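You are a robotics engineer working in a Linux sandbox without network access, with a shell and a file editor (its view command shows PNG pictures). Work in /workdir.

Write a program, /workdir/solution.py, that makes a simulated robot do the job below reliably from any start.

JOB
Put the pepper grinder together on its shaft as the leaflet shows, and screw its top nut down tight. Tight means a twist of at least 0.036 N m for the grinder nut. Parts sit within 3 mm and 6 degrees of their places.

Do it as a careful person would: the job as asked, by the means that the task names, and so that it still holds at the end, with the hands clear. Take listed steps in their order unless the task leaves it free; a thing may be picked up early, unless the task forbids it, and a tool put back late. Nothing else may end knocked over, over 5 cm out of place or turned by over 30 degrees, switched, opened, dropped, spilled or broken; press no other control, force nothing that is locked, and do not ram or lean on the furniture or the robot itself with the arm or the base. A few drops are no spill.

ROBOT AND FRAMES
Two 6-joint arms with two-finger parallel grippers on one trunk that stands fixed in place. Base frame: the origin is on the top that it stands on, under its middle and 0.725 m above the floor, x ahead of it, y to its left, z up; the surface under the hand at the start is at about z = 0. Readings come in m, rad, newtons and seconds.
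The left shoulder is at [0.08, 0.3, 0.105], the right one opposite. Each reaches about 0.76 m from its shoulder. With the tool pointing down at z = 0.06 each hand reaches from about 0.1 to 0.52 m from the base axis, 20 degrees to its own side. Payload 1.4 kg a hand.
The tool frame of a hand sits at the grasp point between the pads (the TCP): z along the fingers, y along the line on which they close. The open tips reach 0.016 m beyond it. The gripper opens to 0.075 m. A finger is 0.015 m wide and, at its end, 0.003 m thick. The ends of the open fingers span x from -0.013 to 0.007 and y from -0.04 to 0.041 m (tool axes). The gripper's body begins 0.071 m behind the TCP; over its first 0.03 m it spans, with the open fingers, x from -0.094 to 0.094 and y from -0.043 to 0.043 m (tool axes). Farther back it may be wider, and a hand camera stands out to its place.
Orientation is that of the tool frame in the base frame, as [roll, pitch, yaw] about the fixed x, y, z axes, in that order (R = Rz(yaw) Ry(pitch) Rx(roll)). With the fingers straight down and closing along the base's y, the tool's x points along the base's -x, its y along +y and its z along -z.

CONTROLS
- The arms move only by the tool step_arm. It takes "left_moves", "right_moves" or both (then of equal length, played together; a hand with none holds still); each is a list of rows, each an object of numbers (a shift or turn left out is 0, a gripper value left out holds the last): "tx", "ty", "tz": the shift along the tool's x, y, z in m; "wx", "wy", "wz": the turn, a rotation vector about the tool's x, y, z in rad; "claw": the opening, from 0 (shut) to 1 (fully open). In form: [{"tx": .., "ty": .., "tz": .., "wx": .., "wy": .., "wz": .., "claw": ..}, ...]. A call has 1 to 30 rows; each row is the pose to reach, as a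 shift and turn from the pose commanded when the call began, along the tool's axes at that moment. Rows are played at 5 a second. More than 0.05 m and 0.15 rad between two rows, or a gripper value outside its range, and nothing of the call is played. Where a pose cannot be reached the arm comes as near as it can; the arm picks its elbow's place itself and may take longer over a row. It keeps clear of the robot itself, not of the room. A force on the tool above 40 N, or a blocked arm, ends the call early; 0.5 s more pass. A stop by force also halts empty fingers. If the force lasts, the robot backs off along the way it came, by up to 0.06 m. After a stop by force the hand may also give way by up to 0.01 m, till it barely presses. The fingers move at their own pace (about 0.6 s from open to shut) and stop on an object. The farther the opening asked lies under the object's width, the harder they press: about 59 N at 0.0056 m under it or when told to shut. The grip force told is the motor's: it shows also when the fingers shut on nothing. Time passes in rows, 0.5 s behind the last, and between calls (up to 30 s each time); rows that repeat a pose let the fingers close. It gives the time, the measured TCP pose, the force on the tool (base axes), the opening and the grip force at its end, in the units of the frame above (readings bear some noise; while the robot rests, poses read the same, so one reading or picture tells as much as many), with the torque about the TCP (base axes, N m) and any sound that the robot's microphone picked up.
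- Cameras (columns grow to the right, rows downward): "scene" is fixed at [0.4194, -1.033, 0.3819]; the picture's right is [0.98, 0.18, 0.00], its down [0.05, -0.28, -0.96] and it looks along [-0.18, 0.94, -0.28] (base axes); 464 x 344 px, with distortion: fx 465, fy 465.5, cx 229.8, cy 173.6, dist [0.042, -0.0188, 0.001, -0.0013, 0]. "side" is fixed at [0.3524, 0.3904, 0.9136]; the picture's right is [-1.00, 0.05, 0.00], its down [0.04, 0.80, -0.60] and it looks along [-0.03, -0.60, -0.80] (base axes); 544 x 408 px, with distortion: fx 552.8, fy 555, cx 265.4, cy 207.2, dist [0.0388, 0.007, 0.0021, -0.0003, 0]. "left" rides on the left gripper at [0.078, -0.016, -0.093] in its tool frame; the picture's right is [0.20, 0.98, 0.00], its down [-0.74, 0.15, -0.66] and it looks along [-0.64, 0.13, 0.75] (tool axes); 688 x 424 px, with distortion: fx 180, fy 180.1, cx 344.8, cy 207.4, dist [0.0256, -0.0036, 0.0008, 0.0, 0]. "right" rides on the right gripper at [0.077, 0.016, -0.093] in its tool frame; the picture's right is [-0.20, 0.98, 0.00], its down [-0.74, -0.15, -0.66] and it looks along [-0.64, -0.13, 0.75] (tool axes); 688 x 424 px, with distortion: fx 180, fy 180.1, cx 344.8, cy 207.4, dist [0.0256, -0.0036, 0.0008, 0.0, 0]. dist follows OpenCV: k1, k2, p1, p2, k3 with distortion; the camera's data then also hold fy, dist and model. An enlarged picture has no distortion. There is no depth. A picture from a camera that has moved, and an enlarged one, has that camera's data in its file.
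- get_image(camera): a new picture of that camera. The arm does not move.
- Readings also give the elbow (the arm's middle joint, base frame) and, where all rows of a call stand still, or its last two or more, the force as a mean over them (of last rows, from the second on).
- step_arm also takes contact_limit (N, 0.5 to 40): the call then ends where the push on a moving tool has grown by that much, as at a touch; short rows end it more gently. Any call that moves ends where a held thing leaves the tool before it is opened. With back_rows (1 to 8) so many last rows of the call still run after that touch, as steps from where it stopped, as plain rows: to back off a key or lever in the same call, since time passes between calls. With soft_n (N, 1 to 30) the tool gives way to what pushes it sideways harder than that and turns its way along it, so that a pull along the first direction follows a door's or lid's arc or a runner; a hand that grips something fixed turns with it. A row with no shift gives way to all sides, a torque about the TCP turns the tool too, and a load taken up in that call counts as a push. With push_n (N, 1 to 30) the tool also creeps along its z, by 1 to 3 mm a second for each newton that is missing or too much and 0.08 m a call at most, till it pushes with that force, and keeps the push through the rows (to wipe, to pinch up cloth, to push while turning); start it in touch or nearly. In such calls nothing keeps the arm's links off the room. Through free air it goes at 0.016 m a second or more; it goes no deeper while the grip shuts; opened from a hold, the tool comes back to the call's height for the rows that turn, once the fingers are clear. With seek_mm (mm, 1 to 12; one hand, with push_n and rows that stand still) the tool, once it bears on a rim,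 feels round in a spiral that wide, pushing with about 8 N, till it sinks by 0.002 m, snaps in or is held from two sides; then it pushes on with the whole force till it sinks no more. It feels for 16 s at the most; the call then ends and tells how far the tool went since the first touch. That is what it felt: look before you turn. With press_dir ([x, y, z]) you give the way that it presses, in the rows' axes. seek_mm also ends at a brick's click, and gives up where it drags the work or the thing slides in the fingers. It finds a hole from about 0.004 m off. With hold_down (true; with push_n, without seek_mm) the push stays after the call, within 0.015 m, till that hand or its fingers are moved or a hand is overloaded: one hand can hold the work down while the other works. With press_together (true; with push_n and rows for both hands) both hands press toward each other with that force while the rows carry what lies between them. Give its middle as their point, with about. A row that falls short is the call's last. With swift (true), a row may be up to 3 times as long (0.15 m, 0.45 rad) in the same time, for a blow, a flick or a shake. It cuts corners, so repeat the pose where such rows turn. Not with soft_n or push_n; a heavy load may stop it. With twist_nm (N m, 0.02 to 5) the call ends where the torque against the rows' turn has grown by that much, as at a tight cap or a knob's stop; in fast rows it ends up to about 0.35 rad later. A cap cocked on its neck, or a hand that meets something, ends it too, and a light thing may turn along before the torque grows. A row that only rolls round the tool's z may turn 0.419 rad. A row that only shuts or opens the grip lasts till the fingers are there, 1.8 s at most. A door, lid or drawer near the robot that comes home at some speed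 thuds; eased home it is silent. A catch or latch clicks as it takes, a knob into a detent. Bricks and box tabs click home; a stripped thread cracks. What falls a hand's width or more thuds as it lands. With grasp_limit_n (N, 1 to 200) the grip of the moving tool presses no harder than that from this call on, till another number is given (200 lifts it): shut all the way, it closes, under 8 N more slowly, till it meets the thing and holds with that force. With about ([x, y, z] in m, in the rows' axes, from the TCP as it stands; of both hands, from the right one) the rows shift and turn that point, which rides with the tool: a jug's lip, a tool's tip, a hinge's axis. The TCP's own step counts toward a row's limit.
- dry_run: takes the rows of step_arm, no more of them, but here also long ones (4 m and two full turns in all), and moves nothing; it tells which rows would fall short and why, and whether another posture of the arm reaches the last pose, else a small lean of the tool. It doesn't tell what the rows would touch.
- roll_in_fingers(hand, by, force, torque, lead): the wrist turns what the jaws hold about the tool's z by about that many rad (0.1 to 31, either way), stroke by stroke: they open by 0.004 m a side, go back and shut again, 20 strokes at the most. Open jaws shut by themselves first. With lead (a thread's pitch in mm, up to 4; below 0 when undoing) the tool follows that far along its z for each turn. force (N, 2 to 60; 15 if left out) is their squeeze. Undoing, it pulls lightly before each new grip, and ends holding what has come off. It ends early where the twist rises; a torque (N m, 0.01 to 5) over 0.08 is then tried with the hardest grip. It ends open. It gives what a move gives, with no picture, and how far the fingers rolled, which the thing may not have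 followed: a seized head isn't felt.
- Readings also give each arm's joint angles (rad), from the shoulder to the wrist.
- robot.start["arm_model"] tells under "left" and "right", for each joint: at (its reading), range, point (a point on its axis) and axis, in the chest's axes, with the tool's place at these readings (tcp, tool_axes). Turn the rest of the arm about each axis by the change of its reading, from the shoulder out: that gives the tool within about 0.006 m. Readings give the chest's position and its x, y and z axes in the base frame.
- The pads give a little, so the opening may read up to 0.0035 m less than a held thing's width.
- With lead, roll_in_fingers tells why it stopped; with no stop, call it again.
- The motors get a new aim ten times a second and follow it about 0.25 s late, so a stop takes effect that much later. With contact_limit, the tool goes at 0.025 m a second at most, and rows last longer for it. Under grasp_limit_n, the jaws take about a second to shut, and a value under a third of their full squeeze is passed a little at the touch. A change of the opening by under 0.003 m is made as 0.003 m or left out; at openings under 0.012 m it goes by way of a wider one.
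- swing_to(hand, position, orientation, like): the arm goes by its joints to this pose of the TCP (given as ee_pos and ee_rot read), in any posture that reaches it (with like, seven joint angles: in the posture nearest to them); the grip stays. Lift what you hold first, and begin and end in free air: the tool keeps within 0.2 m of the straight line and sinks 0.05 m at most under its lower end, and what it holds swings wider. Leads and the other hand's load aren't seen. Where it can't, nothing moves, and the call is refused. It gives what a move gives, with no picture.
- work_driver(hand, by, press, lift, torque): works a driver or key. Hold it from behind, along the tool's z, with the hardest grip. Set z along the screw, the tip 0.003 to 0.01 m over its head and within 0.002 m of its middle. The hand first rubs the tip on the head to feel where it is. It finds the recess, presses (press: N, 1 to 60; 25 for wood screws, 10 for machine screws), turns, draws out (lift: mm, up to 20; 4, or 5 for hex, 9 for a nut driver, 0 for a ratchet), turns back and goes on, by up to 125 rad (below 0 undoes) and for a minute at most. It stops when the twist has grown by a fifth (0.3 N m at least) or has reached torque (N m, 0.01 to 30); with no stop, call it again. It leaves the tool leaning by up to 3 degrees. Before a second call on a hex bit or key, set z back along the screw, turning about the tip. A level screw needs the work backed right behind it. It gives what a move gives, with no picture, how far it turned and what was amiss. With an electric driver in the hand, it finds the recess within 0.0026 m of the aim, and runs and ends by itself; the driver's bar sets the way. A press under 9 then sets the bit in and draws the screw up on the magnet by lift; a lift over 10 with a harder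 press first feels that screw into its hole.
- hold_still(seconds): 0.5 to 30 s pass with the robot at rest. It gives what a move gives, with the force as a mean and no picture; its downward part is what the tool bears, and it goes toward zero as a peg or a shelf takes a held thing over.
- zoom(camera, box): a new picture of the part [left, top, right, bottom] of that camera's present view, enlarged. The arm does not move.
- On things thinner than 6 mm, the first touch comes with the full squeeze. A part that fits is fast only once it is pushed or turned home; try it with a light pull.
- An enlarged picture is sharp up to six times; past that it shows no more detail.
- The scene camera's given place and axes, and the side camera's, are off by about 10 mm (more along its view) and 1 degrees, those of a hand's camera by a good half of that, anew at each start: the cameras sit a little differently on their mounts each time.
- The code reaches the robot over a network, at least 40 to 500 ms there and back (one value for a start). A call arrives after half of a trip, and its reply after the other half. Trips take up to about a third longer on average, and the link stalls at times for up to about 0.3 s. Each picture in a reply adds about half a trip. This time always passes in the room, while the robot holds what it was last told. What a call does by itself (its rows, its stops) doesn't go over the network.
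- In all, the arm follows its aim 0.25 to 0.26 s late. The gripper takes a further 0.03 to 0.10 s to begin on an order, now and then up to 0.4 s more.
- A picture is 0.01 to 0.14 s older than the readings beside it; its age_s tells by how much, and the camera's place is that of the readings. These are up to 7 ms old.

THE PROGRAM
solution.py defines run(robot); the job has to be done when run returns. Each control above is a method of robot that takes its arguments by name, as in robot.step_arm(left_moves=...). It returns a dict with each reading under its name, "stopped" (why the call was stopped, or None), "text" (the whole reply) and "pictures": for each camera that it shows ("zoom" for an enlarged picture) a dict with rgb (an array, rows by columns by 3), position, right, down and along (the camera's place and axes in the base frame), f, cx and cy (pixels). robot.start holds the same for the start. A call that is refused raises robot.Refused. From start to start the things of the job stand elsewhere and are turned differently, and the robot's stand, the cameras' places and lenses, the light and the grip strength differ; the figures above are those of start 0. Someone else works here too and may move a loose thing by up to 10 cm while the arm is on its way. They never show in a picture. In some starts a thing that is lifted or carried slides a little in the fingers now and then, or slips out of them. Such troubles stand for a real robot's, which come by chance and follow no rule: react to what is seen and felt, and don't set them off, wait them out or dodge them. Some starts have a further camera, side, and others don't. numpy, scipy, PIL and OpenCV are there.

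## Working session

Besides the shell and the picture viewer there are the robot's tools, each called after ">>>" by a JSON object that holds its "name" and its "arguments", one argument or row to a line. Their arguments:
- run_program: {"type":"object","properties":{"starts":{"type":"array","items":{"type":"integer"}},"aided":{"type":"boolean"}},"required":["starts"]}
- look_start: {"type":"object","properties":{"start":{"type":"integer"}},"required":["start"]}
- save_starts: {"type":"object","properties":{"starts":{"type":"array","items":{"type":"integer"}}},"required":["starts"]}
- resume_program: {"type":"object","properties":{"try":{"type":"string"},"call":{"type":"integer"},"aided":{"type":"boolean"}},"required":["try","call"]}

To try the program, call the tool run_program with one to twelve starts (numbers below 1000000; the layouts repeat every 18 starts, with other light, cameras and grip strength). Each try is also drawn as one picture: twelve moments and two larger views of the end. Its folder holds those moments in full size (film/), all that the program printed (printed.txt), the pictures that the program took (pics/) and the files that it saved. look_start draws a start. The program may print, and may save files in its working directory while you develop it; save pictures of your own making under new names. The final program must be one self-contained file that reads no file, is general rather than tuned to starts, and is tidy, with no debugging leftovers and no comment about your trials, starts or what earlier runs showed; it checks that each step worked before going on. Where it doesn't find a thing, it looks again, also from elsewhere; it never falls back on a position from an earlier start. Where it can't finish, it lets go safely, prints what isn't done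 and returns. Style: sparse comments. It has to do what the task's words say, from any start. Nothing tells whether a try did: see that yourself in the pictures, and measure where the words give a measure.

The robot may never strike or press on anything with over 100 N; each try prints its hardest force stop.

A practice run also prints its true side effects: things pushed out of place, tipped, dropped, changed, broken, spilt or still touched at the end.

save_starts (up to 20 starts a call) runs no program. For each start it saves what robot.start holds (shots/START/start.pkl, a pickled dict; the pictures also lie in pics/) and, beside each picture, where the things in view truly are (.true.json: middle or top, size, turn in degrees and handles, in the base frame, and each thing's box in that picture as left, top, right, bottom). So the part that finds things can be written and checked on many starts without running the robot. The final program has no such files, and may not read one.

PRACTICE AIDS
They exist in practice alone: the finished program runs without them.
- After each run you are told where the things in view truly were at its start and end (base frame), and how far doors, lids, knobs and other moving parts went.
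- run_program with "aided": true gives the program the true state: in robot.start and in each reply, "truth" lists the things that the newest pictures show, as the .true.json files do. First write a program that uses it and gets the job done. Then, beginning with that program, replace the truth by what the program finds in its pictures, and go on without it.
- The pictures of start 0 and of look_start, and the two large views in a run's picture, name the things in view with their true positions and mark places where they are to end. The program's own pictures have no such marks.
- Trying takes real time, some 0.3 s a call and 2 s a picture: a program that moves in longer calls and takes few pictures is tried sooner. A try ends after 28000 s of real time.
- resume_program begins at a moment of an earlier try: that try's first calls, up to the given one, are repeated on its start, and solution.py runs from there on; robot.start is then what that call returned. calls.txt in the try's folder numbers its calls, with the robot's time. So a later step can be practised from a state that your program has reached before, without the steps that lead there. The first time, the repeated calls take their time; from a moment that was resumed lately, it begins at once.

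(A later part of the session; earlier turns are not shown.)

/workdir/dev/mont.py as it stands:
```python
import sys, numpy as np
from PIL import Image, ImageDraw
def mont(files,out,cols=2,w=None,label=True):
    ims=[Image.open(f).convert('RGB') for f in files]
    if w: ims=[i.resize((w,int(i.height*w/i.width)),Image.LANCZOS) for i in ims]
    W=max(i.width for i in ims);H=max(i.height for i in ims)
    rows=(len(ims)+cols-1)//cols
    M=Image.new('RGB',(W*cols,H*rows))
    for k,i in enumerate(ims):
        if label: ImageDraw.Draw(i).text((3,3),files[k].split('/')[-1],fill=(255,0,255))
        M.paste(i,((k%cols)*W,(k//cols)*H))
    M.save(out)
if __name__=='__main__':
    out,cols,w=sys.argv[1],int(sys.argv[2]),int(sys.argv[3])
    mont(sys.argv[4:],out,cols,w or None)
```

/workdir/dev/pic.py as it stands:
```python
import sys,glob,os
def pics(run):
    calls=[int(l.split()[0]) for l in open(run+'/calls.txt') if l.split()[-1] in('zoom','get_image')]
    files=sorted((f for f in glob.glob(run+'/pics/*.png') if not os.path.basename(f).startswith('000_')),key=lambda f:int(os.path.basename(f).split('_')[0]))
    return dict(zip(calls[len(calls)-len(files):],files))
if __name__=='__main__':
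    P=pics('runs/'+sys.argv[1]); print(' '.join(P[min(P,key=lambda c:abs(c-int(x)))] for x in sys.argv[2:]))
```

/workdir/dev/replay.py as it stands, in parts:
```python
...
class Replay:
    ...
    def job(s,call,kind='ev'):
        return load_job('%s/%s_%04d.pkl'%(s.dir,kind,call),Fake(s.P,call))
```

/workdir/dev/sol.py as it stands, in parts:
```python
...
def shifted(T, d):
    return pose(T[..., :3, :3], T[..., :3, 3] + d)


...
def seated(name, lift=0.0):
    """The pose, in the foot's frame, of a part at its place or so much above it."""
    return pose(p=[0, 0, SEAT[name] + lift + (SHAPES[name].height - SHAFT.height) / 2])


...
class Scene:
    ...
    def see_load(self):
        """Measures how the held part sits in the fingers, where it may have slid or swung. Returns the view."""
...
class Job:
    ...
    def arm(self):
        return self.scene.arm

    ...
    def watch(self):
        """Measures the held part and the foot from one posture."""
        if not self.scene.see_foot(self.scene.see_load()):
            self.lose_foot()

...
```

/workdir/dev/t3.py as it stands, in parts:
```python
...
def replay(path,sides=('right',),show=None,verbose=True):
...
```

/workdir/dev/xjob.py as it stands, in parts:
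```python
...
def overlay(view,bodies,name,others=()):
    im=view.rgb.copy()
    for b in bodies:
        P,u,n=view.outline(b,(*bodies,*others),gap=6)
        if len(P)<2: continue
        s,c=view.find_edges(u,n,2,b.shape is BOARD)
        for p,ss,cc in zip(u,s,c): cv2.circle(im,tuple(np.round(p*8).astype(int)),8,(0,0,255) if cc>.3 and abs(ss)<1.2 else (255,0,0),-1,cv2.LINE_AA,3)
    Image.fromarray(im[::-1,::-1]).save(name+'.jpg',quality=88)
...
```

```bash
cd /workdir; cat dev/src/d_vision.py; cat dev/src/b_shapes.py; cat dev/replay.py; cat /tmp/a.py; cat dev/xrun.py
```

```text
class Estimate:
    """A pose with the covariance of its offset."""

    def __init__(self, T, cov=None, shape=None):
        self.T, self.cov, self.shape = T, cov, shape

    @property
    def at(self):
        return self.T[:3, 3]

    @property
    def axis(self):
        return self.T[:3, 2]

    def copy(self, cov=None):
        return Estimate(self.T, self.cov if cov is None else cov, self.shape)


def camera_pose(picture):
    axes = np.array([picture["right"], picture["down"], picture["along"]]).T
    return pose(Rotation.from_matrix(axes).as_matrix(), picture["position"])


def sample(image, pixels):
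    flat = pixels.reshape(-1, pixels.shape[-2], 2).astype(np.float32)
    values = cv2.remap(image, flat, None, cv2.INTER_LINEAR, borderMode=cv2.BORDER_REPLICATE)
    return values.reshape(pixels.shape[:-1] + image.shape[2:])


class View:
    """An undistorted picture, its camera and what may block its sight; riders are given in the camera's frame."""

    def __init__(self, picture, camera, blockers=(), riders=()):
        self.camera, self.blockers, self.riders = camera, list(blockers), list(riders)
        self.f = np.array([picture["f"], picture.get("fy", picture["f"])], float)
        self.c = np.array([picture["cx"], picture["cy"]], float) - 0.5
        self.rgb = np.ascontiguousarray(picture["rgb"], np.uint8)
        self.size = np.array(self.rgb.shape[1::-1])
        self.bulge = 0.0
        if picture.get("dist") is not None:
            self.bulge = max(picture["dist"][0], 0)
            K = np.array([[self.f[0], 0, self.c[0]], [0, self.f[1], self.c[1]], [0, 0, 1]])
            maps = cv2.initUndistortRectifyMap(K, np.array(picture["dist"], float), None, K,
                                               tuple(self.size), cv2.CV_32FC1)
            self.rgb = cv2.remap(self.rgb, *maps, cv2.INTER_CUBIC, borderMode=cv2.BORDER_REPLICATE)
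        root = np.sqrt(cv2.GaussianBlur(self.rgb.astype(np.float32), (0, 0), 0.8) / 255 + 0.02)
        light = root.mean(2, keepdims=True)
        self.tones = np.dstack([light, 2 * (root - light)])
        self.green = np.log(root[..., 1:2] / root[..., :1])

    def reduced(self, factor):
        rgb = cv2.resize(self.rgb, None, fx=factor, fy=factor, interpolation=cv2.INTER_AREA)
        (f, fy), (cx, cy) = self.f * factor, (self.c + 0.5) * factor
        return View(dict(rgb=rgb, f=f, fy=fy, cx=cx, cy=cy), self.camera, self.blockers, self.riders)

    def project(self, points):
        local = apply(inv(self.camera.T), points)
        return self.c + self.f * local[..., :2] / np.maximum(local[..., 2:], 1e-3)

    def rays(self, pixels):
        flat = (np.asarray(pixels, float) - self.c) / self.f
        return unit(np.concatenate([flat, np.ones_like(flat[..., :1])], -1) @ self.camera.T[:3, :3].T)

    def shows(self, points, border=3):
        pixels = self.project(points) - self.c
        pixels = self.c + pixels * (1 + self.bulge * ((pixels / self.f) ** 2).sum(-1, keepdims=True))
        seen = ((pixels > border) & (pixels < self.size - 1 - border)).all(-1)
        return seen & ((points - self.camera.at) @ self.camera.axis > 0.02)

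    def scale(self, point):
        """Pixels per metre at that point."""
        return self.f[0] / max((point - self.camera.at) @ self.camera.axis, 0.03)

    def unblocked(self, points, others):
        seen = self.shows(points)
        for other in [*others, *(Estimate(self.camera.T @ r.T, None, r.shape) for r in self.riders)]:
            back = inv(other.T)
            if seen.any():
                seen[seen] = ~other.shape.hides(apply(back, points[seen]), apply(back, self.camera.at))
        return seen

    def outline(self, body, others=(), gap=4.0):
        """The visible edges of a body: points in space, their pixels and the normals there."""
        eye = apply(inv(body.T), self.camera.at)
        points, tangents, outward = body.shape.edges(eye, gap / self.scale(body.at))
        points, R = apply(body.T, points), body.T[:3, :3]
        seen = self.unblocked(points, [b for b in (*others, *self.blockers) if b is not body])
        points, tangents, outward = points[seen], tangents[seen] @ R.T, outward[seen] @ R.T
        pixels = self.project(points)
        normals = unit(self.project(points + 1e-4 * tangents) - pixels)[:, ::-1] * [1, -1]
        side = ((self.project(points + 1e-4 * outward) - pixels) * normals).sum(1)
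        return points, pixels, normals * np.where(side < 0, -1, 1)[:, None]

    def slopes(self, points, normals):
        """How far each point's pixel goes along its normal as the point moves along the world's axes."""
        local = apply(inv(self.camera.T), points)
        slope = normals * self.f / local[:, 2:]
        return np.c_[slope, -(slope * local[:, :2]).sum(1) / local[:, 2]] @ self.camera.T[:3, :3].T

    @cached_property
    def edge_maps(self):
        """For eight directions, how clear an edge lies near each pixel."""
        gx, gy = (cv2.Sobel(self.tones, cv2.CV_32F, k, 1 - k, scale=1 / 8) for k in (1, 0))
        xx, xy, yy = (cv2.GaussianBlur((a * b).sum(2), (0, 0), 0.7) for a, b in ((gx, gx), (gx, gy), (gy, gy)))
        turns = np.arange(8, dtype=np.float32) * np.pi / 8
        across = [np.sqrt(np.abs(xx * np.cos(a) ** 2 + xy * np.sin(2 * a) + yy * np.sin(a) ** 2)) for a in turns]
        net = [np.maximum(across[k] - 2 * across[k - 4] - 0.002, 0) for k in range(8)]
        near = [cv2.GaussianBlur(cv2.dilate(n / (n + 0.012), np.ones((3, 3))), (0, 0), 1.0) for n in net]
        return (255 * np.array(near)).astype(np.uint8)

    def clarity(self, pixels, normals):
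        """How clear an edge with these normals lies near each pixel (0 to 1)."""
        bins = np.round(np.arctan2(normals[..., 1], normals[..., 0]) * 8 / np.pi).astype(int) % 8
        x, y = np.moveaxis(np.clip(np.round(pixels), 0, self.size - 1).astype(int), -1, 0)
        return self.edge_maps[bins, y, x] / np.float32(255)

    def matches(self, pixels, normals, reach):
        """How well an outline lies on edges after each shift within reach; no direction outweighs the others."""
        maps = np.pad(self.edge_maps, ((0, 0), (reach, reach), (reach, reach)))
        bins = np.round(np.arctan2(normals[:, 1], normals[:, 0]) * 8 / np.pi).astype(int) % 8
        weights = np.float32(1 / np.maximum(np.bincount(bins, minlength=8), len(bins) / 6 + 1))[bins]
        score = np.zeros((2 * reach + 1,) * 2, np.float32)
        for k, weight, (x, y) in zip(bins, weights, np.round(pixels).astype(int)):
            score += weight * maps[k, y:y + 2 * reach + 1, x:x + 2 * reach + 1]
        return score / (255 * weights.sum() + 1e-6)

    def colours(self, points):
        """The logarithms of green over red, of green over blue and of green itself where these points show."""
        r, g, b = np.moveaxis(np.log(sample(cv2.blur(self.rgb, (2, 2)), self.project(points) + 0.5) + np.float32(5)), -1, 0)
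        return np.stack([g - r, g - b, g], -1)

    def contrast(self, pixels, normals, reach, green):
        """How strongly an edge shows at each step along the normals; with green, only one that ends it."""
        steps = np.arange(-reach - 1.5, reach + 1.6, 0.5)
        line = pixels[:, None] + steps[:, None] * normals[:, None]
        aside = normals[:, None, ::-1] * [1.5, -1.5]
        left, middle, right = (sample(self.green if green else self.tones, line + k * aside) for k in (-1, 0, 1))
        mean = (left + middle + right) / 3
        fall = (mean[:, :-4] - mean[:, 4:]) / 2
        across = fall[..., 0] if green else np.linalg.norm(fall, axis=2)
        along = np.linalg.norm(left - right, axis=2)[:, 2:-2] / 3
        return steps[2:-2], across, along

    def find_edges(self, pixels, normals, reach, green=False):
        """The shift to the likeliest edge along each normal, and how clear that edge is (0 to 1)."""
        steps, across, along = self.contrast(pixels, normals, reach, green)
        before, here, after = across[:, :-2], across[:, 1:-1], across[:, 2:]
        net = np.maximum(here - 1.5 * along[:, 1:-1] - 0.002, 0)
        clear = net / (net + 0.008) * ((here >= before) & (here > after))
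        best = (clear * np.exp(-0.7 * (steps[1:-1] / reach) ** 2)).argmax(1)
        pick = (np.arange(len(best)), best)
        fine = (after - before)[pick] / np.maximum((2 * here - before - after)[pick], 1e-9) / 4
        return steps[1:-1][best] + np.clip(fine, -0.25, 0.25), clear[pick]


def search(view, body, others=()):
    """Shifts body and camera, within their covariances, till the outline lies best on the picture's edges."""
    points, pixels, normals = view.outline(body, others)
    if len(points) < 8:
        return
    middle = points.mean(0)
    slope = view.slopes(np.tile(middle, (2, 1)), np.eye(2))
    free = [(e, sign * np.c_[slope, np.cross(middle - e.at, slope)])
            for e, sign in ((body, 1), (view.camera, -1)) if e.cov is not None]
    play = sum(J @ e.cov @ J.T for e, J in free) + 9 * np.eye(2)
    reach = int(min(3.5 * np.sqrt(play.diagonal().max()), 150))
    shifts = np.dstack(np.meshgrid(*[np.arange(-reach, reach + 1)] * 2))
    score = view.matches(pixels, normals, reach) - 0.008 * ((shifts @ np.linalg.inv(play)) * shifts).sum(2)
    best = shifts[np.unravel_index(score.argmax(), score.shape)]
    for e, J in free:
        e.T = nudged(e.T, e.cov @ J.T @ np.linalg.solve(play, best))


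def fit(views, bodies, reaches=(6, 4, 3, 2, 2), others=()):
    """Moves cameras and bodies, each within its covariance, till the outlines lie on the edges."""
    free = [e for e in dict.fromkeys([v.camera for v in views] + list(bodies)) if e.cov is not None]
    slot = {e: slice(6 * k, 6 * k + 6) for k, e in enumerate(free)}
    origin = [e.T for e in free]
    prior = np.zeros((6 * len(free),) * 2)
    for e in free:
        prior[slot[e], slot[e]] = np.linalg.inv(e.cov + spread([1e-5] * 6))
    information = prior
    for reach in reaches:
        rows, shifts, weights = [], [], []
        for view in views:
            for body in bodies:
                points, pixels, normals = view.outline(body, (*bodies, *others))
                if len(points) < 4:
                    continue
                shift, clear = view.find_edges(pixels, normals, reach, body.shape is BOARD)
                slope = view.slopes(points, normals)
                J = np.zeros((len(points), len(prior)))
                for e, sign in ((body, 1), (view.camera, -1)):
                    if e in slot:
                        J[:, slot[e]] = sign * np.c_[slope, np.cross(points - e.at, slope)]
                rows.append(J)
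                shifts.append(shift)
                weights.append(clear ** 2 * min(1, 40 / len(points)) / 0.4 ** 2)
        if not rows:
            break
        J, shift, weight = np.vstack(rows), np.hstack(shifts), np.hstack(weights)
        pull = prior @ np.hstack([offset(T, e.T) for T, e in zip(origin, free)])
        step = np.zeros(len(prior))
        for width in np.geomspace(reach, max(reach / 5, 0.5), 5):
            robust = weight / (1 + ((shift - J @ step) / width) ** 2) ** 2
            information = prior + (J.T * robust) @ J
            step = np.linalg.solve(information, pull + J.T @ (robust * shift))
        for e in free:
            e.T = nudged(e.T, step[slot[e]])
    cov = np.linalg.inv(information)
    for e in free:
        e.cov = cov[slot[e], slot[e]]


def follow(view, body, cov, others=()):
    """Finds a body near where it was, taking the camera's pose as given. Returns its support."""
    view = copy.copy(view)
    view.camera = Estimate(view.camera.T)
    body.cov = cov
    search(view, body, others)
    fit([view], [body], (6, 4, 3, 2, 2), others)
    return support(view, body, others)[0]


def support(view, body, others=()):
    """The share of a body's visible edges that the picture bears out, and their number."""
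    points, pixels, normals = view.outline(body, others)
    if len(points) < 4:
        return 0.0, 0
    shift, clear = view.find_edges(pixels, normals, 2, body.shape is BOARD)
    return float((clear * np.exp(-(shift / 1.5) ** 4)).mean()), len(points)


class Lathe:
    """A body of revolution about z. The profile (r, z in mm) runs outward from the bottom."""

    def __init__(self, profile, bands=()):
        self.profile = np.array(profile, float) * MM
        self.radius, self.height = self.profile.max(0)
        self.profile[:, 1] -= self.height / 2
        self.bound = np.hypot(self.radius, self.height / 2)
        self.step = np.roll(self.profile, -1, 0) - self.profile
        self.normal = unit(self.step[:, ::-1] * [1, -1])
        before = np.roll(self.normal, 1, 0)
        self.bend = np.arctan2(before[:, 0] * self.normal[:, 1] - before[:, 1] * self.normal[:, 0],
                               (before * self.normal).sum(1))
        self.crease = np.abs(self.bend) > 32 * DEG
        self.crease[list(bands)] = True
        self.cell = 0.1 * MM
        self.corner = np.array([0, -self.height / 2 - MM])
        solid = np.zeros((int(self.height / self.cell) + 21, int(self.radius / self.cell) + 11), np.uint8)
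        cv2.fillPoly(solid, [np.round((self.profile - self.corner) / self.cell).astype(np.int32)], 1)
        self.solid = cv2.erode(solid, np.ones((5, 5), np.uint8)) > 0

    def contains(self, points):
        r = np.hypot(points[..., 0], points[..., 1]) / self.cell
        z = (points[..., 2] - self.corner[1]) / self.cell
        rows, columns = self.solid.shape
        return self.solid[np.clip(z + 0.5, 0, rows - 1).astype(int), np.clip(r + 0.5, 0, columns - 1).astype(int)]

    def distance(self, points):
        out = np.hypot(points[..., 0], points[..., 1]) - self.radius
        over = np.abs(points[..., 2]) - self.height / 2
        return np.hypot(np.maximum(out, 0), np.maximum(over, 0)) + np.minimum(np.maximum(out, over), 0)

    def hides(self, points, eye):
        ray = unit(eye - points)
        a = (ray[:, :2] ** 2).sum(1) + 1e-12
        b = (ray[:, :2] * points[:, :2]).sum(1) / a
        reach = b * b - ((points[:, :2] ** 2).sum(1) - self.radius ** 2) / a
        root = np.sqrt(np.maximum(reach, 0))
        ends = (np.array([-0.5, 0.5]) * self.height - points[:, 2:]) / (ray[:, 2:] + 1e-12)
        near = np.maximum(np.maximum(-b - root, ends.min(1)), 0)
        far = np.minimum(np.minimum(root - b, ends.max(1)), np.linalg.norm(eye - points, axis=1))
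        t = near[:, None] + (far - near)[:, None] * np.linspace(0.01, 0.99, 40)
        return (far > near) & self.contains(points[:, None] + t[..., None] * ray[:, None]).any(1)

    def edges(self, eye, gap):
        """Points, tangents and outward normals (zero on creases) of the edges seen from eye."""
        rho, facing = np.hypot(eye[0], eye[1]) + 1e-9, np.arctan2(eye[1], eye[0])
        (r, z), (nr, nz) = self.profile.T, self.normal.T
        limb = (nr * r + nz * (z - eye[2])) / (rho * np.where(np.abs(nr) < 1e-9, 1e-9, nr))
        counts = np.where(r > 0, np.maximum(np.round(2 * np.pi * r / gap), 8), 0).astype(int)
        i = np.repeat(np.arange(len(r)), counts)
        a = np.hstack([(np.arange(n) + 0.5) * 2 * np.pi / max(n, 1) for n in counts])
        front = [nr[k] * (rho * np.cos(a) - r[k]) + nz[k] * (eye[2] - z[k]) > 0 for k in (i - 1, i)]
        rim = (front[0] != front[1]) & (self.bend[i] > 0)
        keep = rim | (front[0] & front[1] & self.crease[i])
        i, a, rim = i[keep], a[keep], rim[keep]
        sides = np.flatnonzero((nr > 0.05) & (np.abs(limb) < 1) & (r + self.step[:, 0] / 2 > 0))
        counts = np.round(np.linalg.norm(self.step[sides], axis=1) / gap).astype(int)
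        j = np.tile(np.repeat(sides, counts), 2)
        along = np.tile(np.hstack([(np.arange(n) + 0.5) / max(n, 1) for n in counts] + [[]]), 2)
        b = np.arccos(limb[j]) * np.repeat([1, -1], len(j) // 2)

        def spun(rz, turn):
            return np.c_[rz[:, :1] * np.c_[np.cos(turn + facing), np.sin(turn + facing)], rz[:, 1]]

        points = np.r_[spun(self.profile[i], a), spun(self.profile[j] + along[:, None] * self.step[j], b)]
        tangents = np.r_[spun(np.tile([1.0, 0], (len(i), 1)), a + np.pi / 2), spun(unit(self.step[j]), b)]
        outward = np.r_[spun((self.normal[i] + self.normal[i - 1]) * rim[:, None], a), spun(self.normal[j], b)]
        seen = ~self.hides(points, eye)
        return points[seen], tangents[seen], outward[seen]


class Hull:
    """A convex body, given by its corners."""

    def __init__(self, corners):
        self.corners = np.array(corners, float)
        hull = ConvexHull(self.corners)
        self.planes = np.unique(hull.equations.round(7), axis=0)
        lines = [(np.delete(hull.simplices[f], k), f, g) for f, row in enumerate(hull.neighbors)
                 for k, g in enumerate(row) if f < g and hull.equations[f, :3] @ hull.equations[g, :3] < 0.9999]
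        self.ends = self.corners[[line[0] for line in lines]]
        self.faces = hull.equations[[line[1:] for line in lines]]

    def distance(self, points):
        return (points @ self.planes[:, :3].T + self.planes[:, 3]).max(-1)

    def hides(self, points, eye):
        a = points @ self.planes[:, :3].T + self.planes[:, 3] + 0.2 * MM
        b = eye @ self.planes[:, :3].T + self.planes[:, 3] + 0.2 * MM
        t = a / np.where(np.abs(a - b) < 1e-12, 1e-12, a - b)
        enter, leave = np.where(a > 0, t, 0).max(-1), np.where(b > 0, t, 1).min(-1)
        return (enter < leave) & ~((a > 0) & (b > 0)).any(-1)

    def edges(self, eye, gap):
        front = self.faces[..., :3] @ eye + self.faces[..., 3] > 0
        rim = np.flatnonzero(front[:, 0] != front[:, 1])
        span = self.ends[:, 1] - self.ends[:, 0]
        counts = np.round(np.linalg.norm(span[rim], axis=1) / gap).astype(int)
        i = np.repeat(rim, counts)
        along = np.hstack([(np.arange(n) + 0.5) / max(n, 1) for n in counts] + [[]])
        return self.ends[i, 0] + along[:, None] * span[i], unit(span[i]), self.faces[i, :, :3].sum(1)


class Placed:
    """A shape at the pose T."""

    def __init__(self, shape, T):
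        self.shape, self.T, self.back = shape, T, inv(T)

    def hides(self, points, eye):
        return self.shape.hides(apply(self.back, points), apply(self.back, eye))

    def edges(self, eye, gap):
        points, tangents, outward = self.shape.edges(apply(self.back, eye), gap)
        return apply(self.T, points), tangents @ self.back[:3, :3], outward @ self.back[:3, :3]


class Union:
    """Several shapes in one frame; only the first `drawn` of them have edges."""

    def __init__(self, pieces, drawn=None):
        self.pieces, self.drawn = pieces, drawn

    def distance(self, points):
        return np.min([piece.distance(points) for piece in self.pieces], 0)

    def hides(self, points, eye):
        return np.any([piece.hides(points, eye) for piece in self.pieces], 0)

    def edges(self, eye, gap):
        found = [np.vstack(x) for x in zip(*(p.edges(eye, gap) for p in self.pieces[:self.drawn]))]
        seen = ~self.hides(found[0], eye)
        return [x[seen] for x in found]


class Balls:
    def __init__(self, centres, radii):
        self.centres, self.radii = centres, radii

    def distance(self, points):
        squares = (points ** 2).sum(-1)[..., None] + (self.centres ** 2).sum(1) - 2 * points @ self.centres.T
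        return (np.sqrt(np.maximum(squares, 0)) - self.radii).min(-1)

    def hides(self, points, eye):
        ray, to = (eye - points)[..., None, :], self.centres - points[..., None, :]
        t = np.clip((to * ray).sum(-1) / (ray * ray).sum(-1), 0, 1)
        return (np.linalg.norm(to - t[..., None] * ray, axis=-1) < self.radii).any(-1)


def box(xs, ys, zs):
    return [(x, y, z) for x in xs for y in ys for z in zs]
"""offline replay: R=Replay(run); job=R.job(call) ; the fake robot hands out the pictures taken after that call"""
import sys,os,json,glob
os.chdir('/workdir'); sys.path.insert(0,'/workdir/dev')
_src=''.join(open(f).read() for f in sorted(glob.glob('/workdir/dev/src/*.py')))
_x=open('/workdir/dev/xjob.py').read().replace("open('log.txt','w')","sys.stdout")
_r=open('/workdir/dev/xrun.py').read(); _r=_r[:_r.index('CTX=dict')]
exec(compile(_src+_x+_r,'<src>','exec'),globals())
from pic import pics
def load_pic(f):
    d=json.load(open(f[:-4]+'.json')); d['rgb']=np.array(Image.open(f).convert('RGB')); return d
class Fake(Spy):
    def __init__(s,P,call): s.P=P; s.n=call; s.Refused=KeyError
    def __getattr__(s,n): raise AttributeError(n)
    def nxt(s):
        s.n=min(c for c in s.P if c>s.n); return load_pic(s.P[s.n])
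    def zoom(s,**k): return dict(pictures=dict(zoom=s.nxt()))
    def get_image(s,camera): return dict(pictures={camera:s.nxt()})
class Replay:
    def __init__(s,run):
        s.dir='/workdir/runs/'+run; s.P=pics(s.dir); s.events=pickle.load(open(s.dir+'/data.pkl','rb')).get('events',[])
    def job(s,call,kind='ev'):
        return load_job('%s/%s_%04d.pkl'%(s.dir,kind,call),Fake(s.P,call))
exec(open('/workdir/dev/replay.py').read())
import collections
A=collections.defaultdict(list); SH=collections.defaultdict(list)
_s=support; log_=[]
def support(v,b,o=()):
    r=_s(v,b,o); log_.append((isinstance(b.shape,Union),)+r); return r
for run in sys.argv[1:]:
  R=Replay(run); cnt=collections.Counter()
  for e in R.events:
    if e['kind']!='watch' or 'truth' not in e: continue
    c=e['call']; job=R.job(c); s=job.scene; n=job.todo[0]
    if cnt[n]>9: continue
    cnt[n]+=1; log_.clear()
    for k in s.stack: s.stack[k]=shifted(seated(k),s.stack[k][:3,3]*[.7,.7,0]*(k in('ring','barrel')))
    t0=time.time()
    try: job.watch()
    except Trouble as x: print(run,c,n,x); continue
    h=s.arm.held; t=e['truth']; B=to_mine(t,s.board); tr=B[:3,:3]@(np.array(t[NAMES[n]]['centre'])-t[NAMES['foot']]['centre'])
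    d=(tr-(h.at-s.foot.at))*1e3; ray=h.at-s.arm.camera().at; a=unit(ray*[1,1,0])
    ld=[x[1] for x in log_ if not x[0]]; ft=[x for x in log_ if x[0]][-2:]
    A[n,run[4:]].append([d@a,d@np.cross(UP,a),d[2],max(ld),len(ld),sum(x[1]*x[2] for x in ft)/sum(x[2] for x in ft),time.time()-t0])
for k in sorted(A): x=np.array(A[k]); print(k,len(x),np.round(x.mean(0),2),'max',np.round(np.abs(x[:,:3]).max(0),1))


# ---- dev only: logging, state pickles, resume
import io, os
_SH={id(v):('S',k) for k,v in SHAPES.items()}; _SH.update({id(globals()[k]):('G',k) for k in ('BOARD','SHEET','LEAFLET','DISC','SHAFT','POST','PALM')})
class _P(pickle.Pickler):
    def persistent_id(s,o):
        if isinstance(o,Spy): return ('R','')
        if isinstance(o,View): return ('V','')
        if isinstance(o,(Job,Scene,Planner,Arm,Estimate)) and 0: return None
        if isinstance(o,type) and o.__name__ in ('Job','Scene','Planner','Arm','Estimate','Balls'): return ('G',o.__name__)
        return _SH.get(id(o))
def load_job(f,robot):
    class U(pickle.Unpickler):
        def persistent_load(s,p): return {'R':lambda:robot,'V':lambda:None,'S':lambda:SHAPES[p[1]],'G':lambda:globals()[p[1]]}[p[0]]()
    job=U(open(f,'rb')).load(); job.scene.views=[]; return job
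def dump_job(job,f):
    lens=[a.lens for a in job.scene.arms]
    for a in job.scene.arms: a.lens=dict(a.lens,rgb=np.zeros(a.lens['rgb'].shape[:2]+(0,),np.uint8))
    try: _P(open(f,'wb')).dump(job)
    finally:
        for a,l in zip(job.scene.arms,lens): a.lens=l
CTX=dict(job=None,robot=None,t0=time.time(),depth=0)
def tr(name):
    t=CTX['robot'].truth.get(NAMES[name])
    return '%s y%s t%s'%(t['centre'],t.get('yaw'),t.get('tilt')) if t else '-'
def mine(name):
    r=CTX['robot']
    if 'grinder board' not in r.truth or NAMES[name] not in r.truth: return np.full(3,np.nan)
    return apply(to_mine(r.truth,CTX['job'].scene.board),r.truth[NAMES[name]]['centre'])
def wrap(cls,fn,after=None,before=None):
    f=getattr(cls,fn)
    def g(s,*a,**k):
        ctx=before(s,*a,**k) if before else None
        r=f(s,*a,**k)
        if after: after(s,r,ctx,*a,**k)
        return r
    setattr(cls,fn,g)
def L(*a): log('%4d'%CTX['robot'].n,*a)
_follow=follow; _support=support; LAST={}
def follow(view,body,cov,others=()):
    s=_follow(view,body,cov,others); LAST['share']=s; LAST.setdefault('shares',[]).append(round(s,2))
    if OVERLAYS or .25<s<.45: overlay(view,[body],'o_%04d_%s_%02d'%(CTX['robot'].n,([k for k,v in SHAPES.items() if v is body.shape]+['stack'])[0],s*100),others)
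    return s
def support(view,body,others=()):
    r=_support(view,body,others)
    if isinstance(body.shape,Union) and body.shape.pieces[0] is SHAPES['foot']: LAST.setdefault('foot',[]).append('%.2f/%d'%r); LAST['fv']=(view,body,others)
    if body.shape is BOARD: LAST['board']='%.2f/%d'%r
    return r
_recognise=recognise
def recognise(v,b,n,*a):
    r=_recognise(v,b,n,*a); LAST.setdefault('rec',{})[n]=r[1]; return r
def event(kind,**k):
    r=CTX['robot']; dump_job(CTX['job'],'ev_%04d.pkl'%r.n); r.keep.setdefault('events',[]).append(dict(kind=kind,call=r.n,**k))
def close_event():
    r=CTX['robot']; r.keep['events'][-1]['truth']=dict(r.truth)
OVERLAYS=False; RESUME=None
def _step(s):
    r=CTX['robot']; CTX['job']=s; dump_job(s,'state_%04d.pkl'%r.n); LAST.clear(); r.tag=NAMES[s.todo[0]] if s.arm.load or s.todo[0] in s.scene.loose and not s.scene.missing() else ''
    L('== step',s.todo[0],s.arm.side,'load' if s.arm.load else '','missing',s.scene.missing(),'clock %.0f real %.0f cpu %.0f'%(r.last['clock'],time.time()-CTX['t0'],time.process_time()))
wrap(Job,'step',before=_step)
def _insp(s,r,c,name,point):
    new=[n for n in c if n not in s.missing()]
    for n in new:
        e=s.foot if n=='foot' else s.loose[n]; L('  found',n,e.at*1e3,'tilt %.0f'%(angle(e.axis,UP)/DEG),'err',(e.at-mine(n))*1e3,'| truth',tr(n),'share %.2f'%(LAST['rec'][n] if n!='foot' else LAST['share']))
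    if not new: L('  nothing for',name,point*1e3,'truth at',mine(name)*1e3)
wrap(Scene,'inspect',_insp,lambda s,*a:s.missing())
def _look(s,r,c):
    d=offset(s.arm.camera_at(s.arm.q),c)
    if np.linalg.norm(d[:3])>.003 or np.linalg.norm(d[3:])>.6*DEG or float(LAST['board'][:4])<.5: L('  look',LAST['board'],d*[1e3,1e3,1e3,57,57,57])
wrap(Scene,'look',_look,lambda s:s.arm.camera_at(s.arm.q))
wrap(Job,'choose',lambda s,g,c,*a:L('  grip',s.arm.side,'lean %.0f'%((np.arctan2(g[2,0],g[2,2])%(2*np.pi)-np.pi)/DEG)))
wrap(Planner,'choose_mount',lambda s,r,c,arm:L('  mount score %.2f lean %.0f slide %.0f'%(r[0],(np.arctan2(r[1][2,0],r[1][2,2])%(2*np.pi)-np.pi)/DEG,r[2]*1e3)))
wrap(Planner,'choose_rest',lambda s,r,c,arm:L('  rest',None if r is None else (r[:3,3]*1e3,r[:3,2])))
wrap(Job,'track',lambda s,r,c,n,p,d:(close_event(),L('  track',n,'%.2f'%LAST['share'],'moved',np.round((p.at-c)*1e3,1),'err',np.round((p.at-mine(n))*1e3,1))),lambda s,n,p,d:(event('track',name=n,T=p.T,doubt=d),p.at.copy())[1])
wrap(Job,'close_on',lambda s,r,c,n,f:L('  closed %.1f'%(s.arm.width*1e3),'%.0f N'%s.arm.squeeze) if f>15 else 0)
def _sl(s,r,c):
    LAST['load']='load %.2f/%d d%s %.1fdeg'%(max(LAST['shares']),len(LAST['shares']),np.round((s.arm.load.at-c[:3,3])*1e3,1),angle(s.arm.load.axis,c[:3,2])/DEG)
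    if not LAST.get('watching'): L('  ',LAST['load'])
wrap(Scene,'see_load',_sl,lambda s:(LAST.update(shares=[]),s.arm.load.T.copy())[1])
def _sf(s,r,c,*a,**k):
    LAST['seen']='foot %s d%s cam%s'%(' '.join(LAST['foot']),np.round((s.foot.at-c[0])[:2]*1e3,1),np.round((s.arm.camera_at(s.arm.q)-c[1])[:3,3]*1e3,1))
    if not LAST.get('watching'): L('  ',LAST['seen'])
    if OVERLAYS: overlay(LAST['fv'][0],[LAST['fv'][1]],'o_%04d_foot'%CTX['robot'].n,LAST['fv'][2])
wrap(Scene,'see_foot',_sf,lambda s,*a,**k:(LAST.update(foot=[]),(s.foot.at.copy(),s.arm.camera_at(s.arm.q)))[1])
def _w(s,r,c):
    close_event(); LAST['watching']=0; n=s.todo[0]; off=(s.arm.held.at-s.scene.seat(n)[:3,3])*1e3; a,b=(CTX['robot'].truth.get(NAMES[k],{}).get('centre',[np.nan]*3) for k in (n,'foot'))
    L('  watch',np.round(off,1),'true',np.round((np.array(a)-b)*1e3-[0,0,(s.scene.seat(n)[2,3]-s.scene.foot.at[2])*1e3],0),'tilt',np.round(s.arm.held.axis[:2]/DEG,1),CTX['robot'].truth.get(NAMES[n],{}).get('tilt'),LAST['load'],LAST['seen'])
wrap(Job,'watch',_w,lambda s:(event('watch'),LAST.update(watching=1)))
def _mv(s,r,c,T,speed=.015,exact=False):
    if speed<=.002 or (exact and s.arm.load and np.linalg.norm(offset(s.arm.tool,T)[:3])>.001): L('  probe' if speed<=.002 else '  exact','off',np.round(offset(s.arm.tool,T)[:3]*1e3,1),np.round(offset(s.arm.tool,T)[3:]/DEG,1),'lift %.1f'%(s.lift(s.todo[0])*1e3),'F',CTX['robot'].last[s.arm.side+'_force'])
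wrap(Job,'move',_mv)
wrap(Job,'measure',lambda s,r,c,n:close_event() or L('  measure',n,'above %.1f beside %.1f aslant %.1f'%(r[0]*1e3,r[1]*1e3,r[2]/DEG),LAST['shares'],'| truth',tr(n),'foot',tr('foot')),lambda s,n:(event('measure',name=n),LAST.update(shares=[])))
wrap(Job,'see_nut',lambda s,r,c,n:L('  nut gap %.2f z %.2f'%(r*1e3,n.at[2]*1e3),LAST['shares'],'| truth',tr('nut'),'foot',tr('foot')),lambda s,n:LAST.update(shares=[]))
_st=Job.step
def _guarded(s):
    try: _st(s)
    except Exception:
        L('!! trouble',traceback.format_exc().strip().split('\n')[-1],'width %.1f'%(s.arm.width*1e3),'shares',LAST.get('shares',[])[-8:],LAST.get('foot'),'| truth',tr(s.todo[0]))
        log('      ',' | '.join(l for l in CTX['robot'].lastmove.split('\n') if not l.startswith(s.scene.other(s.arm).side) and not l.startswith('chest'))[:400]); LAST.update(watching=0); raise
Job.step=_guarded
def _allows(s,r,c,path):
    if not r:
        p=np.r_[[s.arm.q],path]; g=s.gaps(p); L('  not allowed: gaps',np.round(g[0]*1e3),np.round(g.min(0)*1e3),'slack %.2f'%s.arm.slack(p).min())
wrap(Space,'allows',_allows)
_run=run; _Job=Job
def run(robot):
    robot=Spy(robot); CTX['robot']=robot
    if RESUME:
        job=load_job(RESUME,robot); robot.n=int(RESUME[-8:-4]); job.scene.begin=lambda:None
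        def begin_once(): del job.scene.begin
        job.scene.begin=begin_once
        globals()['Job']=lambda r:job
    try: _run(robot)
    finally: L('end real %.0f cpu %.0f'%(time.time()-CTX['t0'],time.process_time())); robot.save()
```

```bash
cd /workdir; ls runs | tail -20; cat dev/xjob.py | head -120; cat dev/build.sh dev/sub.py
```

```text
016_start29
016_start4
016_start6
016_start8
017_start12
017_start14
017_start16
017_start31
017_start33
017_start35
017_start43
017_start49
018_start0
018_start1
019_start0
019_start10
019_start11
019_start2
019_start4
019_start5


# ---- dev only
import pickle, time, traceback
from PIL import Image
NAMES={'cone':'grinding cone','ring':'grinding ring','barrel':'grinder barrel','guide':'shaft guide','collar':'drive collar','head':'grinder head','nut':'grinder nut','foot':'grinder foot'}
np.set_printoptions(precision=2,suppress=True,linewidth=200)
LOG=open('log.txt','w')
def log(*a): print(*a,file=LOG,flush=True)
class Spy:
    def __init__(s,robot):
        s.r=robot; s.start=robot.start; s.Refused=robot.Refused; s.truth={t['name']:t for t in robot.start.get('truth',[])}; s.n=0; s.tag=''; s.last=robot.start; s.keep={}; s.lastmove=''
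    def __getattr__(s,name):
        f=getattr(s.r,name)
        def g(**kw):
            r=f(**kw); s.n+=1
            for t in r.get('truth') or []:
                o=s.truth.get(t['name'])
                if o and np.linalg.norm(np.subtract(o['centre'],t['centre']))>.006 and t['name']!=s.tag: log('   MOVED',s.n,t['name'],o['centre'],t['centre'],t.get('tilt'))
                s.truth[t['name']]=t
            if name=='step_arm': s.lastmove=r['text']
            if 'clock' in r: s.last=r
            if r.get('stopped'): log('   STOP',s.n,r['stopped'][:110])
            if 'sound' in r.get('text',''): log('   SOUND',s.n,[l for l in r['text'].split('\n') if 'sound' in l])
            return r
        return g
    def save(s): pickle.dump(dict(truth=s.truth,**s.keep),open('data.pkl','wb'))
def pack(v):
    pk=lambda e:(e.T,(e.shape.centres,e.shape.radii) if isinstance(e.shape,Balls) else None)
    return dict(jpg=cv2.imencode('.png',v.rgb)[1],f=v.f,c=v.c,bulge=v.bulge,T=v.camera.T,cov=v.camera.cov,riders=[(r.T,(r.shape.pieces[1].corners[:,1].min()+.0002)*2) for r in v.riders],blockers=[pk(b) for b in v.blockers])
def unpack(d):
    v=View(dict(rgb=cv2.imdecode(d['jpg'],1),f=d['f'][0],fy=d['f'][1],cx=d['c'][0]+.5,cy=d['c'][1]+.5),Estimate(d['T'],d['cov']),[Estimate(T,None,Balls(*b) if b else SHEET) for T,b in d['blockers']],[Estimate(T,None,gripper_shape(w,.0006)) for T,w in d['riders']])
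    v.bulge=d['bulge']; return v
def overlay(view,bodies,name,others=()):
    im=view.rgb.copy()
    for b in bodies:
        P,u,n=view.outline(b,(*bodies,*others),gap=6)
        if len(P)<2: continue
        s,c=view.find_edges(u,n,2,b.shape is BOARD)
        for p,ss,cc in zip(u,s,c): cv2.circle(im,tuple(np.round(p*8).astype(int)),8,(0,0,255) if cc>.3 and abs(ss)<1.2 else (255,0,0),-1,cv2.LINE_AA,3)
    Image.fromarray(im[::-1,::-1]).save(name+'.jpg',quality=88)
def to_mine(truth,board):
    b=truth['grinder board']; B=pose(about(2,b['yaw']*DEG),b['centre'][:2]+[0])
    if board.T[:3,0]@B[:3,0]<0: B=B@pose(about(2,np.pi))
    return board.T@inv(B)
def fixed_zoom(robot,cam,P,k=6):
    p=robot.start['pictures'].get(cam)
    if p is None: return
    u=View(p,Estimate(camera_pose(p))).project(np.array(P)); size=np.array(p['rgb'].shape[1::-1]); h=size/k/2; u=np.clip(u,h,size-h)
    r=robot.zoom(camera=cam,box=[int(round(x)) for x in np.r_[u-h,u+h]]); Image.fromarray(r['pictures']['zoom']['rgb']).save(f'f_{robot.n:03d}_{robot.tag}_{cam}.jpg')
#!/bin/bash
# usage: build.sh [extra files appended]
cd /workdir; cat dev/src/*.py > dev/sol.py; cat dev/sol.py "$@" > solution.py
def sub(path, old, new):
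    path='/workdir/dev/'+path if path.startswith('x') else '/workdir/dev/src/'+path
    s=open(path).read(); assert s.count(old)==1, (path, s.count(old), old)
    open(path,'w').write(s.replace(old,new))
def between(path, a, b, new):
    path='/workdir/dev/'+path if path.startswith('x') else '/workdir/dev/src/'+path
    s=open(path).read(); i=s.index(a); j=s.index(b,i) if b else len(s)
    open(path,'w').write(s[:i]+new+s[j:])
```

```bash
cd /workdir; cat > /tmp/b.py <<'E'
exec(open('/workdir/dev/replay.py').read())
_s=support; log_=[]
def support(v,b,o=()):
    r=_s(v,b,o)
    if isinstance(b.shape,Union): log_.append((v,b,o,r))
    return r
k=0
for run,c in [('019_start5',615),('019_start0',428)]:
    R=Replay(run); job=R.job(c); s=job.scene; log_.clear()
    for n in s.stack: s.stack[n]=shifted(seated(n),s.stack[n][:3,3]*[.7,.7,0]*(n in('ring','barrel')))
    print(run,c,{n:np.round(T[:3,3]*1e3,1) for n,T in s.stack.items()})
    try: job.watch()
    except Trouble as x: print(x)
    for v,b,o,r in log_[:2]:
        print(r); overlay(v,[b],'/tmp/ov%d'%k,o); k+=1
E
python /tmp/b.py; python dev/mont.py /tmp/m.png 2 688 /tmp/ov0.jpg /tmp/ov1.jpg /tmp/ov2.jpg /tmp/ov3.jpg
```

```text
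019_start5 615 {'cone': array([  0. ,   0. , -44.4]), 'ring': array([ -1.1,  -0.3, -45.5]), 'barrel': array([ -0.9,   0.6, -16.5])}
the foot is not where it was
(0.36704699028461296, 744)
(0.2450593547740041, 489)
019_start0 428 {'cone': array([  0. ,   0. , -44.4]), 'ring': array([ -0.6,  -1.2, -45.5]), 'barrel': array([ -0.1,   0. , -16.5]), 'guide': array([ 0. ,  0. , 19.9]), 'collar': array([ 0. ,  0. , 35.8]), 'head': array([ 0. ,  0. , 43.4])}
the foot is not where it was
(0.44965390654545806, 500)
(0.20359970674024094, 228)
```

View /tmp/m.png

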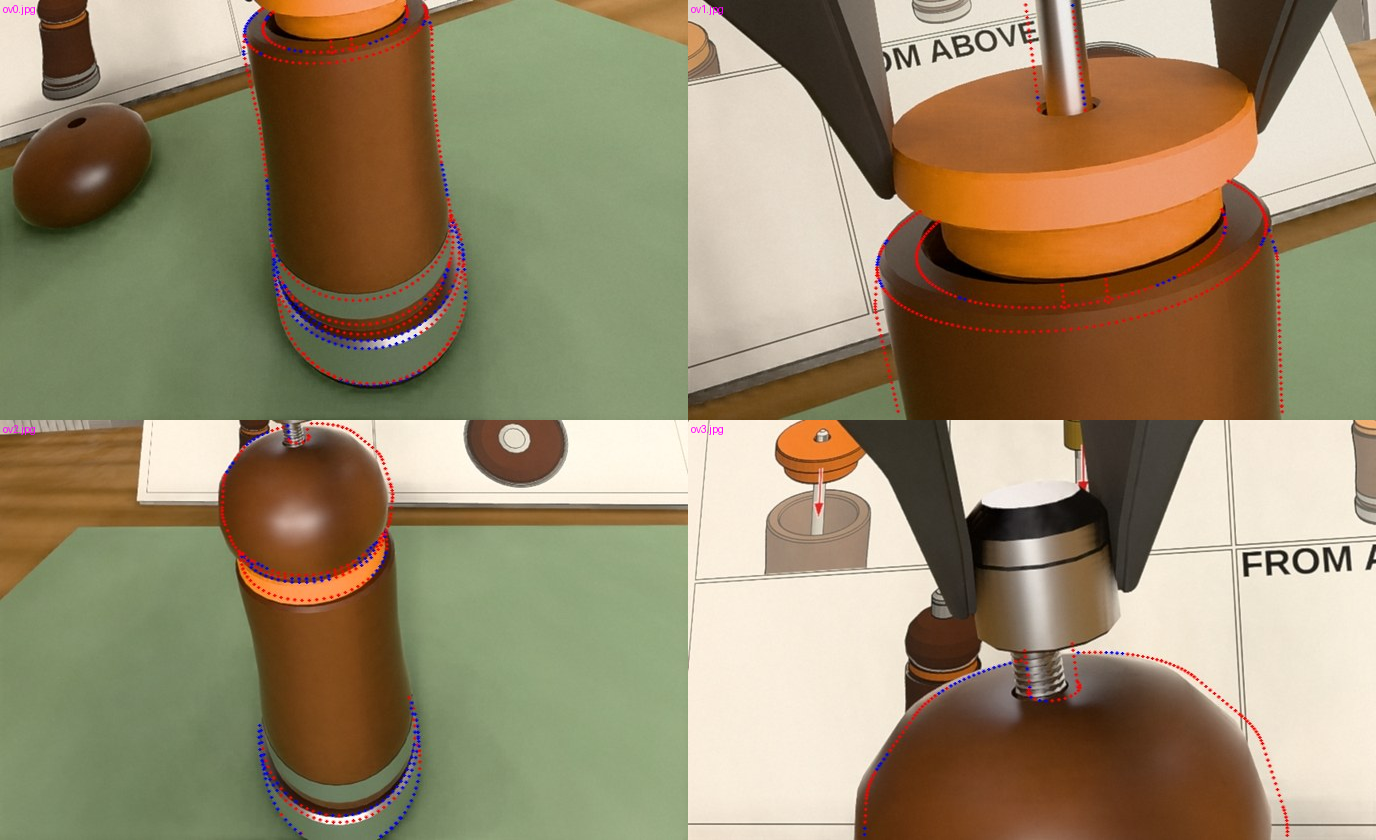

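```bash
cd /workdir; cat > /tmp/c.py <<'E'
exec(open('/workdir/dev/replay.py').read())
import collections
# cache the pictures and load fits, then try variants of the foot fit
cases=[]
for run in sys.argv[1:]:
  R=Replay(run); cnt=collections.Counter()
  for e in R.events:
    if e['kind']!='watch' or 'truth' not in e: continue
    c=e['call']; job=R.job(c); s=job.scene; n=job.todo[0]
    cnt[n]+=1
    if cnt[n]>7 and cnt[n]%3: continue
    cases.append((run,c,n))
    try: s.see_load()
    except Trouble: cases.pop(); continue
    cases[-1]+=(s.arm.load.T,e['truth'])
pickle.dump(cases,open('/tmp/cases_%s.pkl'%sys.argv[1],'wb')); print(len(cases))
E
(python /tmp/c.py 019_start0 019_start2 019_start4 & python /tmp/c.py 019_start5 019_start10 019_start11; wait); python - <<'E'
import pickle
c=pickle.load(open('/tmp/cases_019_start5.pkl','rb'))+pickle.load(open('/tmp/cases_019_start0.pkl','rb'))
for x in c:
    if x[1] in (615,428): print(x[:3],x[4]['grinder foot'],x[4]['grinder barrel'])
E
```

```text
80
99
('019_start5', 615, 'guide') {'name': 'grinder foot', 'centre': [0.371, -0.197, 0.081], 'size': [0.058, 0.058, 0.136], 'yaw': -46.0, 'tilt': 2, 'foot_top_z': [0.011, 0.15]} {'name': 'grinder barrel', 'centre': [0.371, -0.195, 0.064], 'size': [0.052, 0.052, 0.075], 'yaw': 108.0, 'tilt': 2, 'foot_top_z': [0.026, 0.103]}
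('019_start0', 428, 'nut') {'name': 'grinder foot', 'centre': [0.335, -0.162, 0.08], 'size': [0.058, 0.058, 0.136], 'yaw': -45.0, 'tilt': 0, 'foot_top_z': [0.012, 0.148]} {'name': 'grinder barrel', 'centre': [0.336, -0.162, 0.064], 'size': [0.052, 0.052, 0.075], 'yaw': 123.0, 'tilt': 0, 'foot_top_z': [0.026, 0.101]}
```

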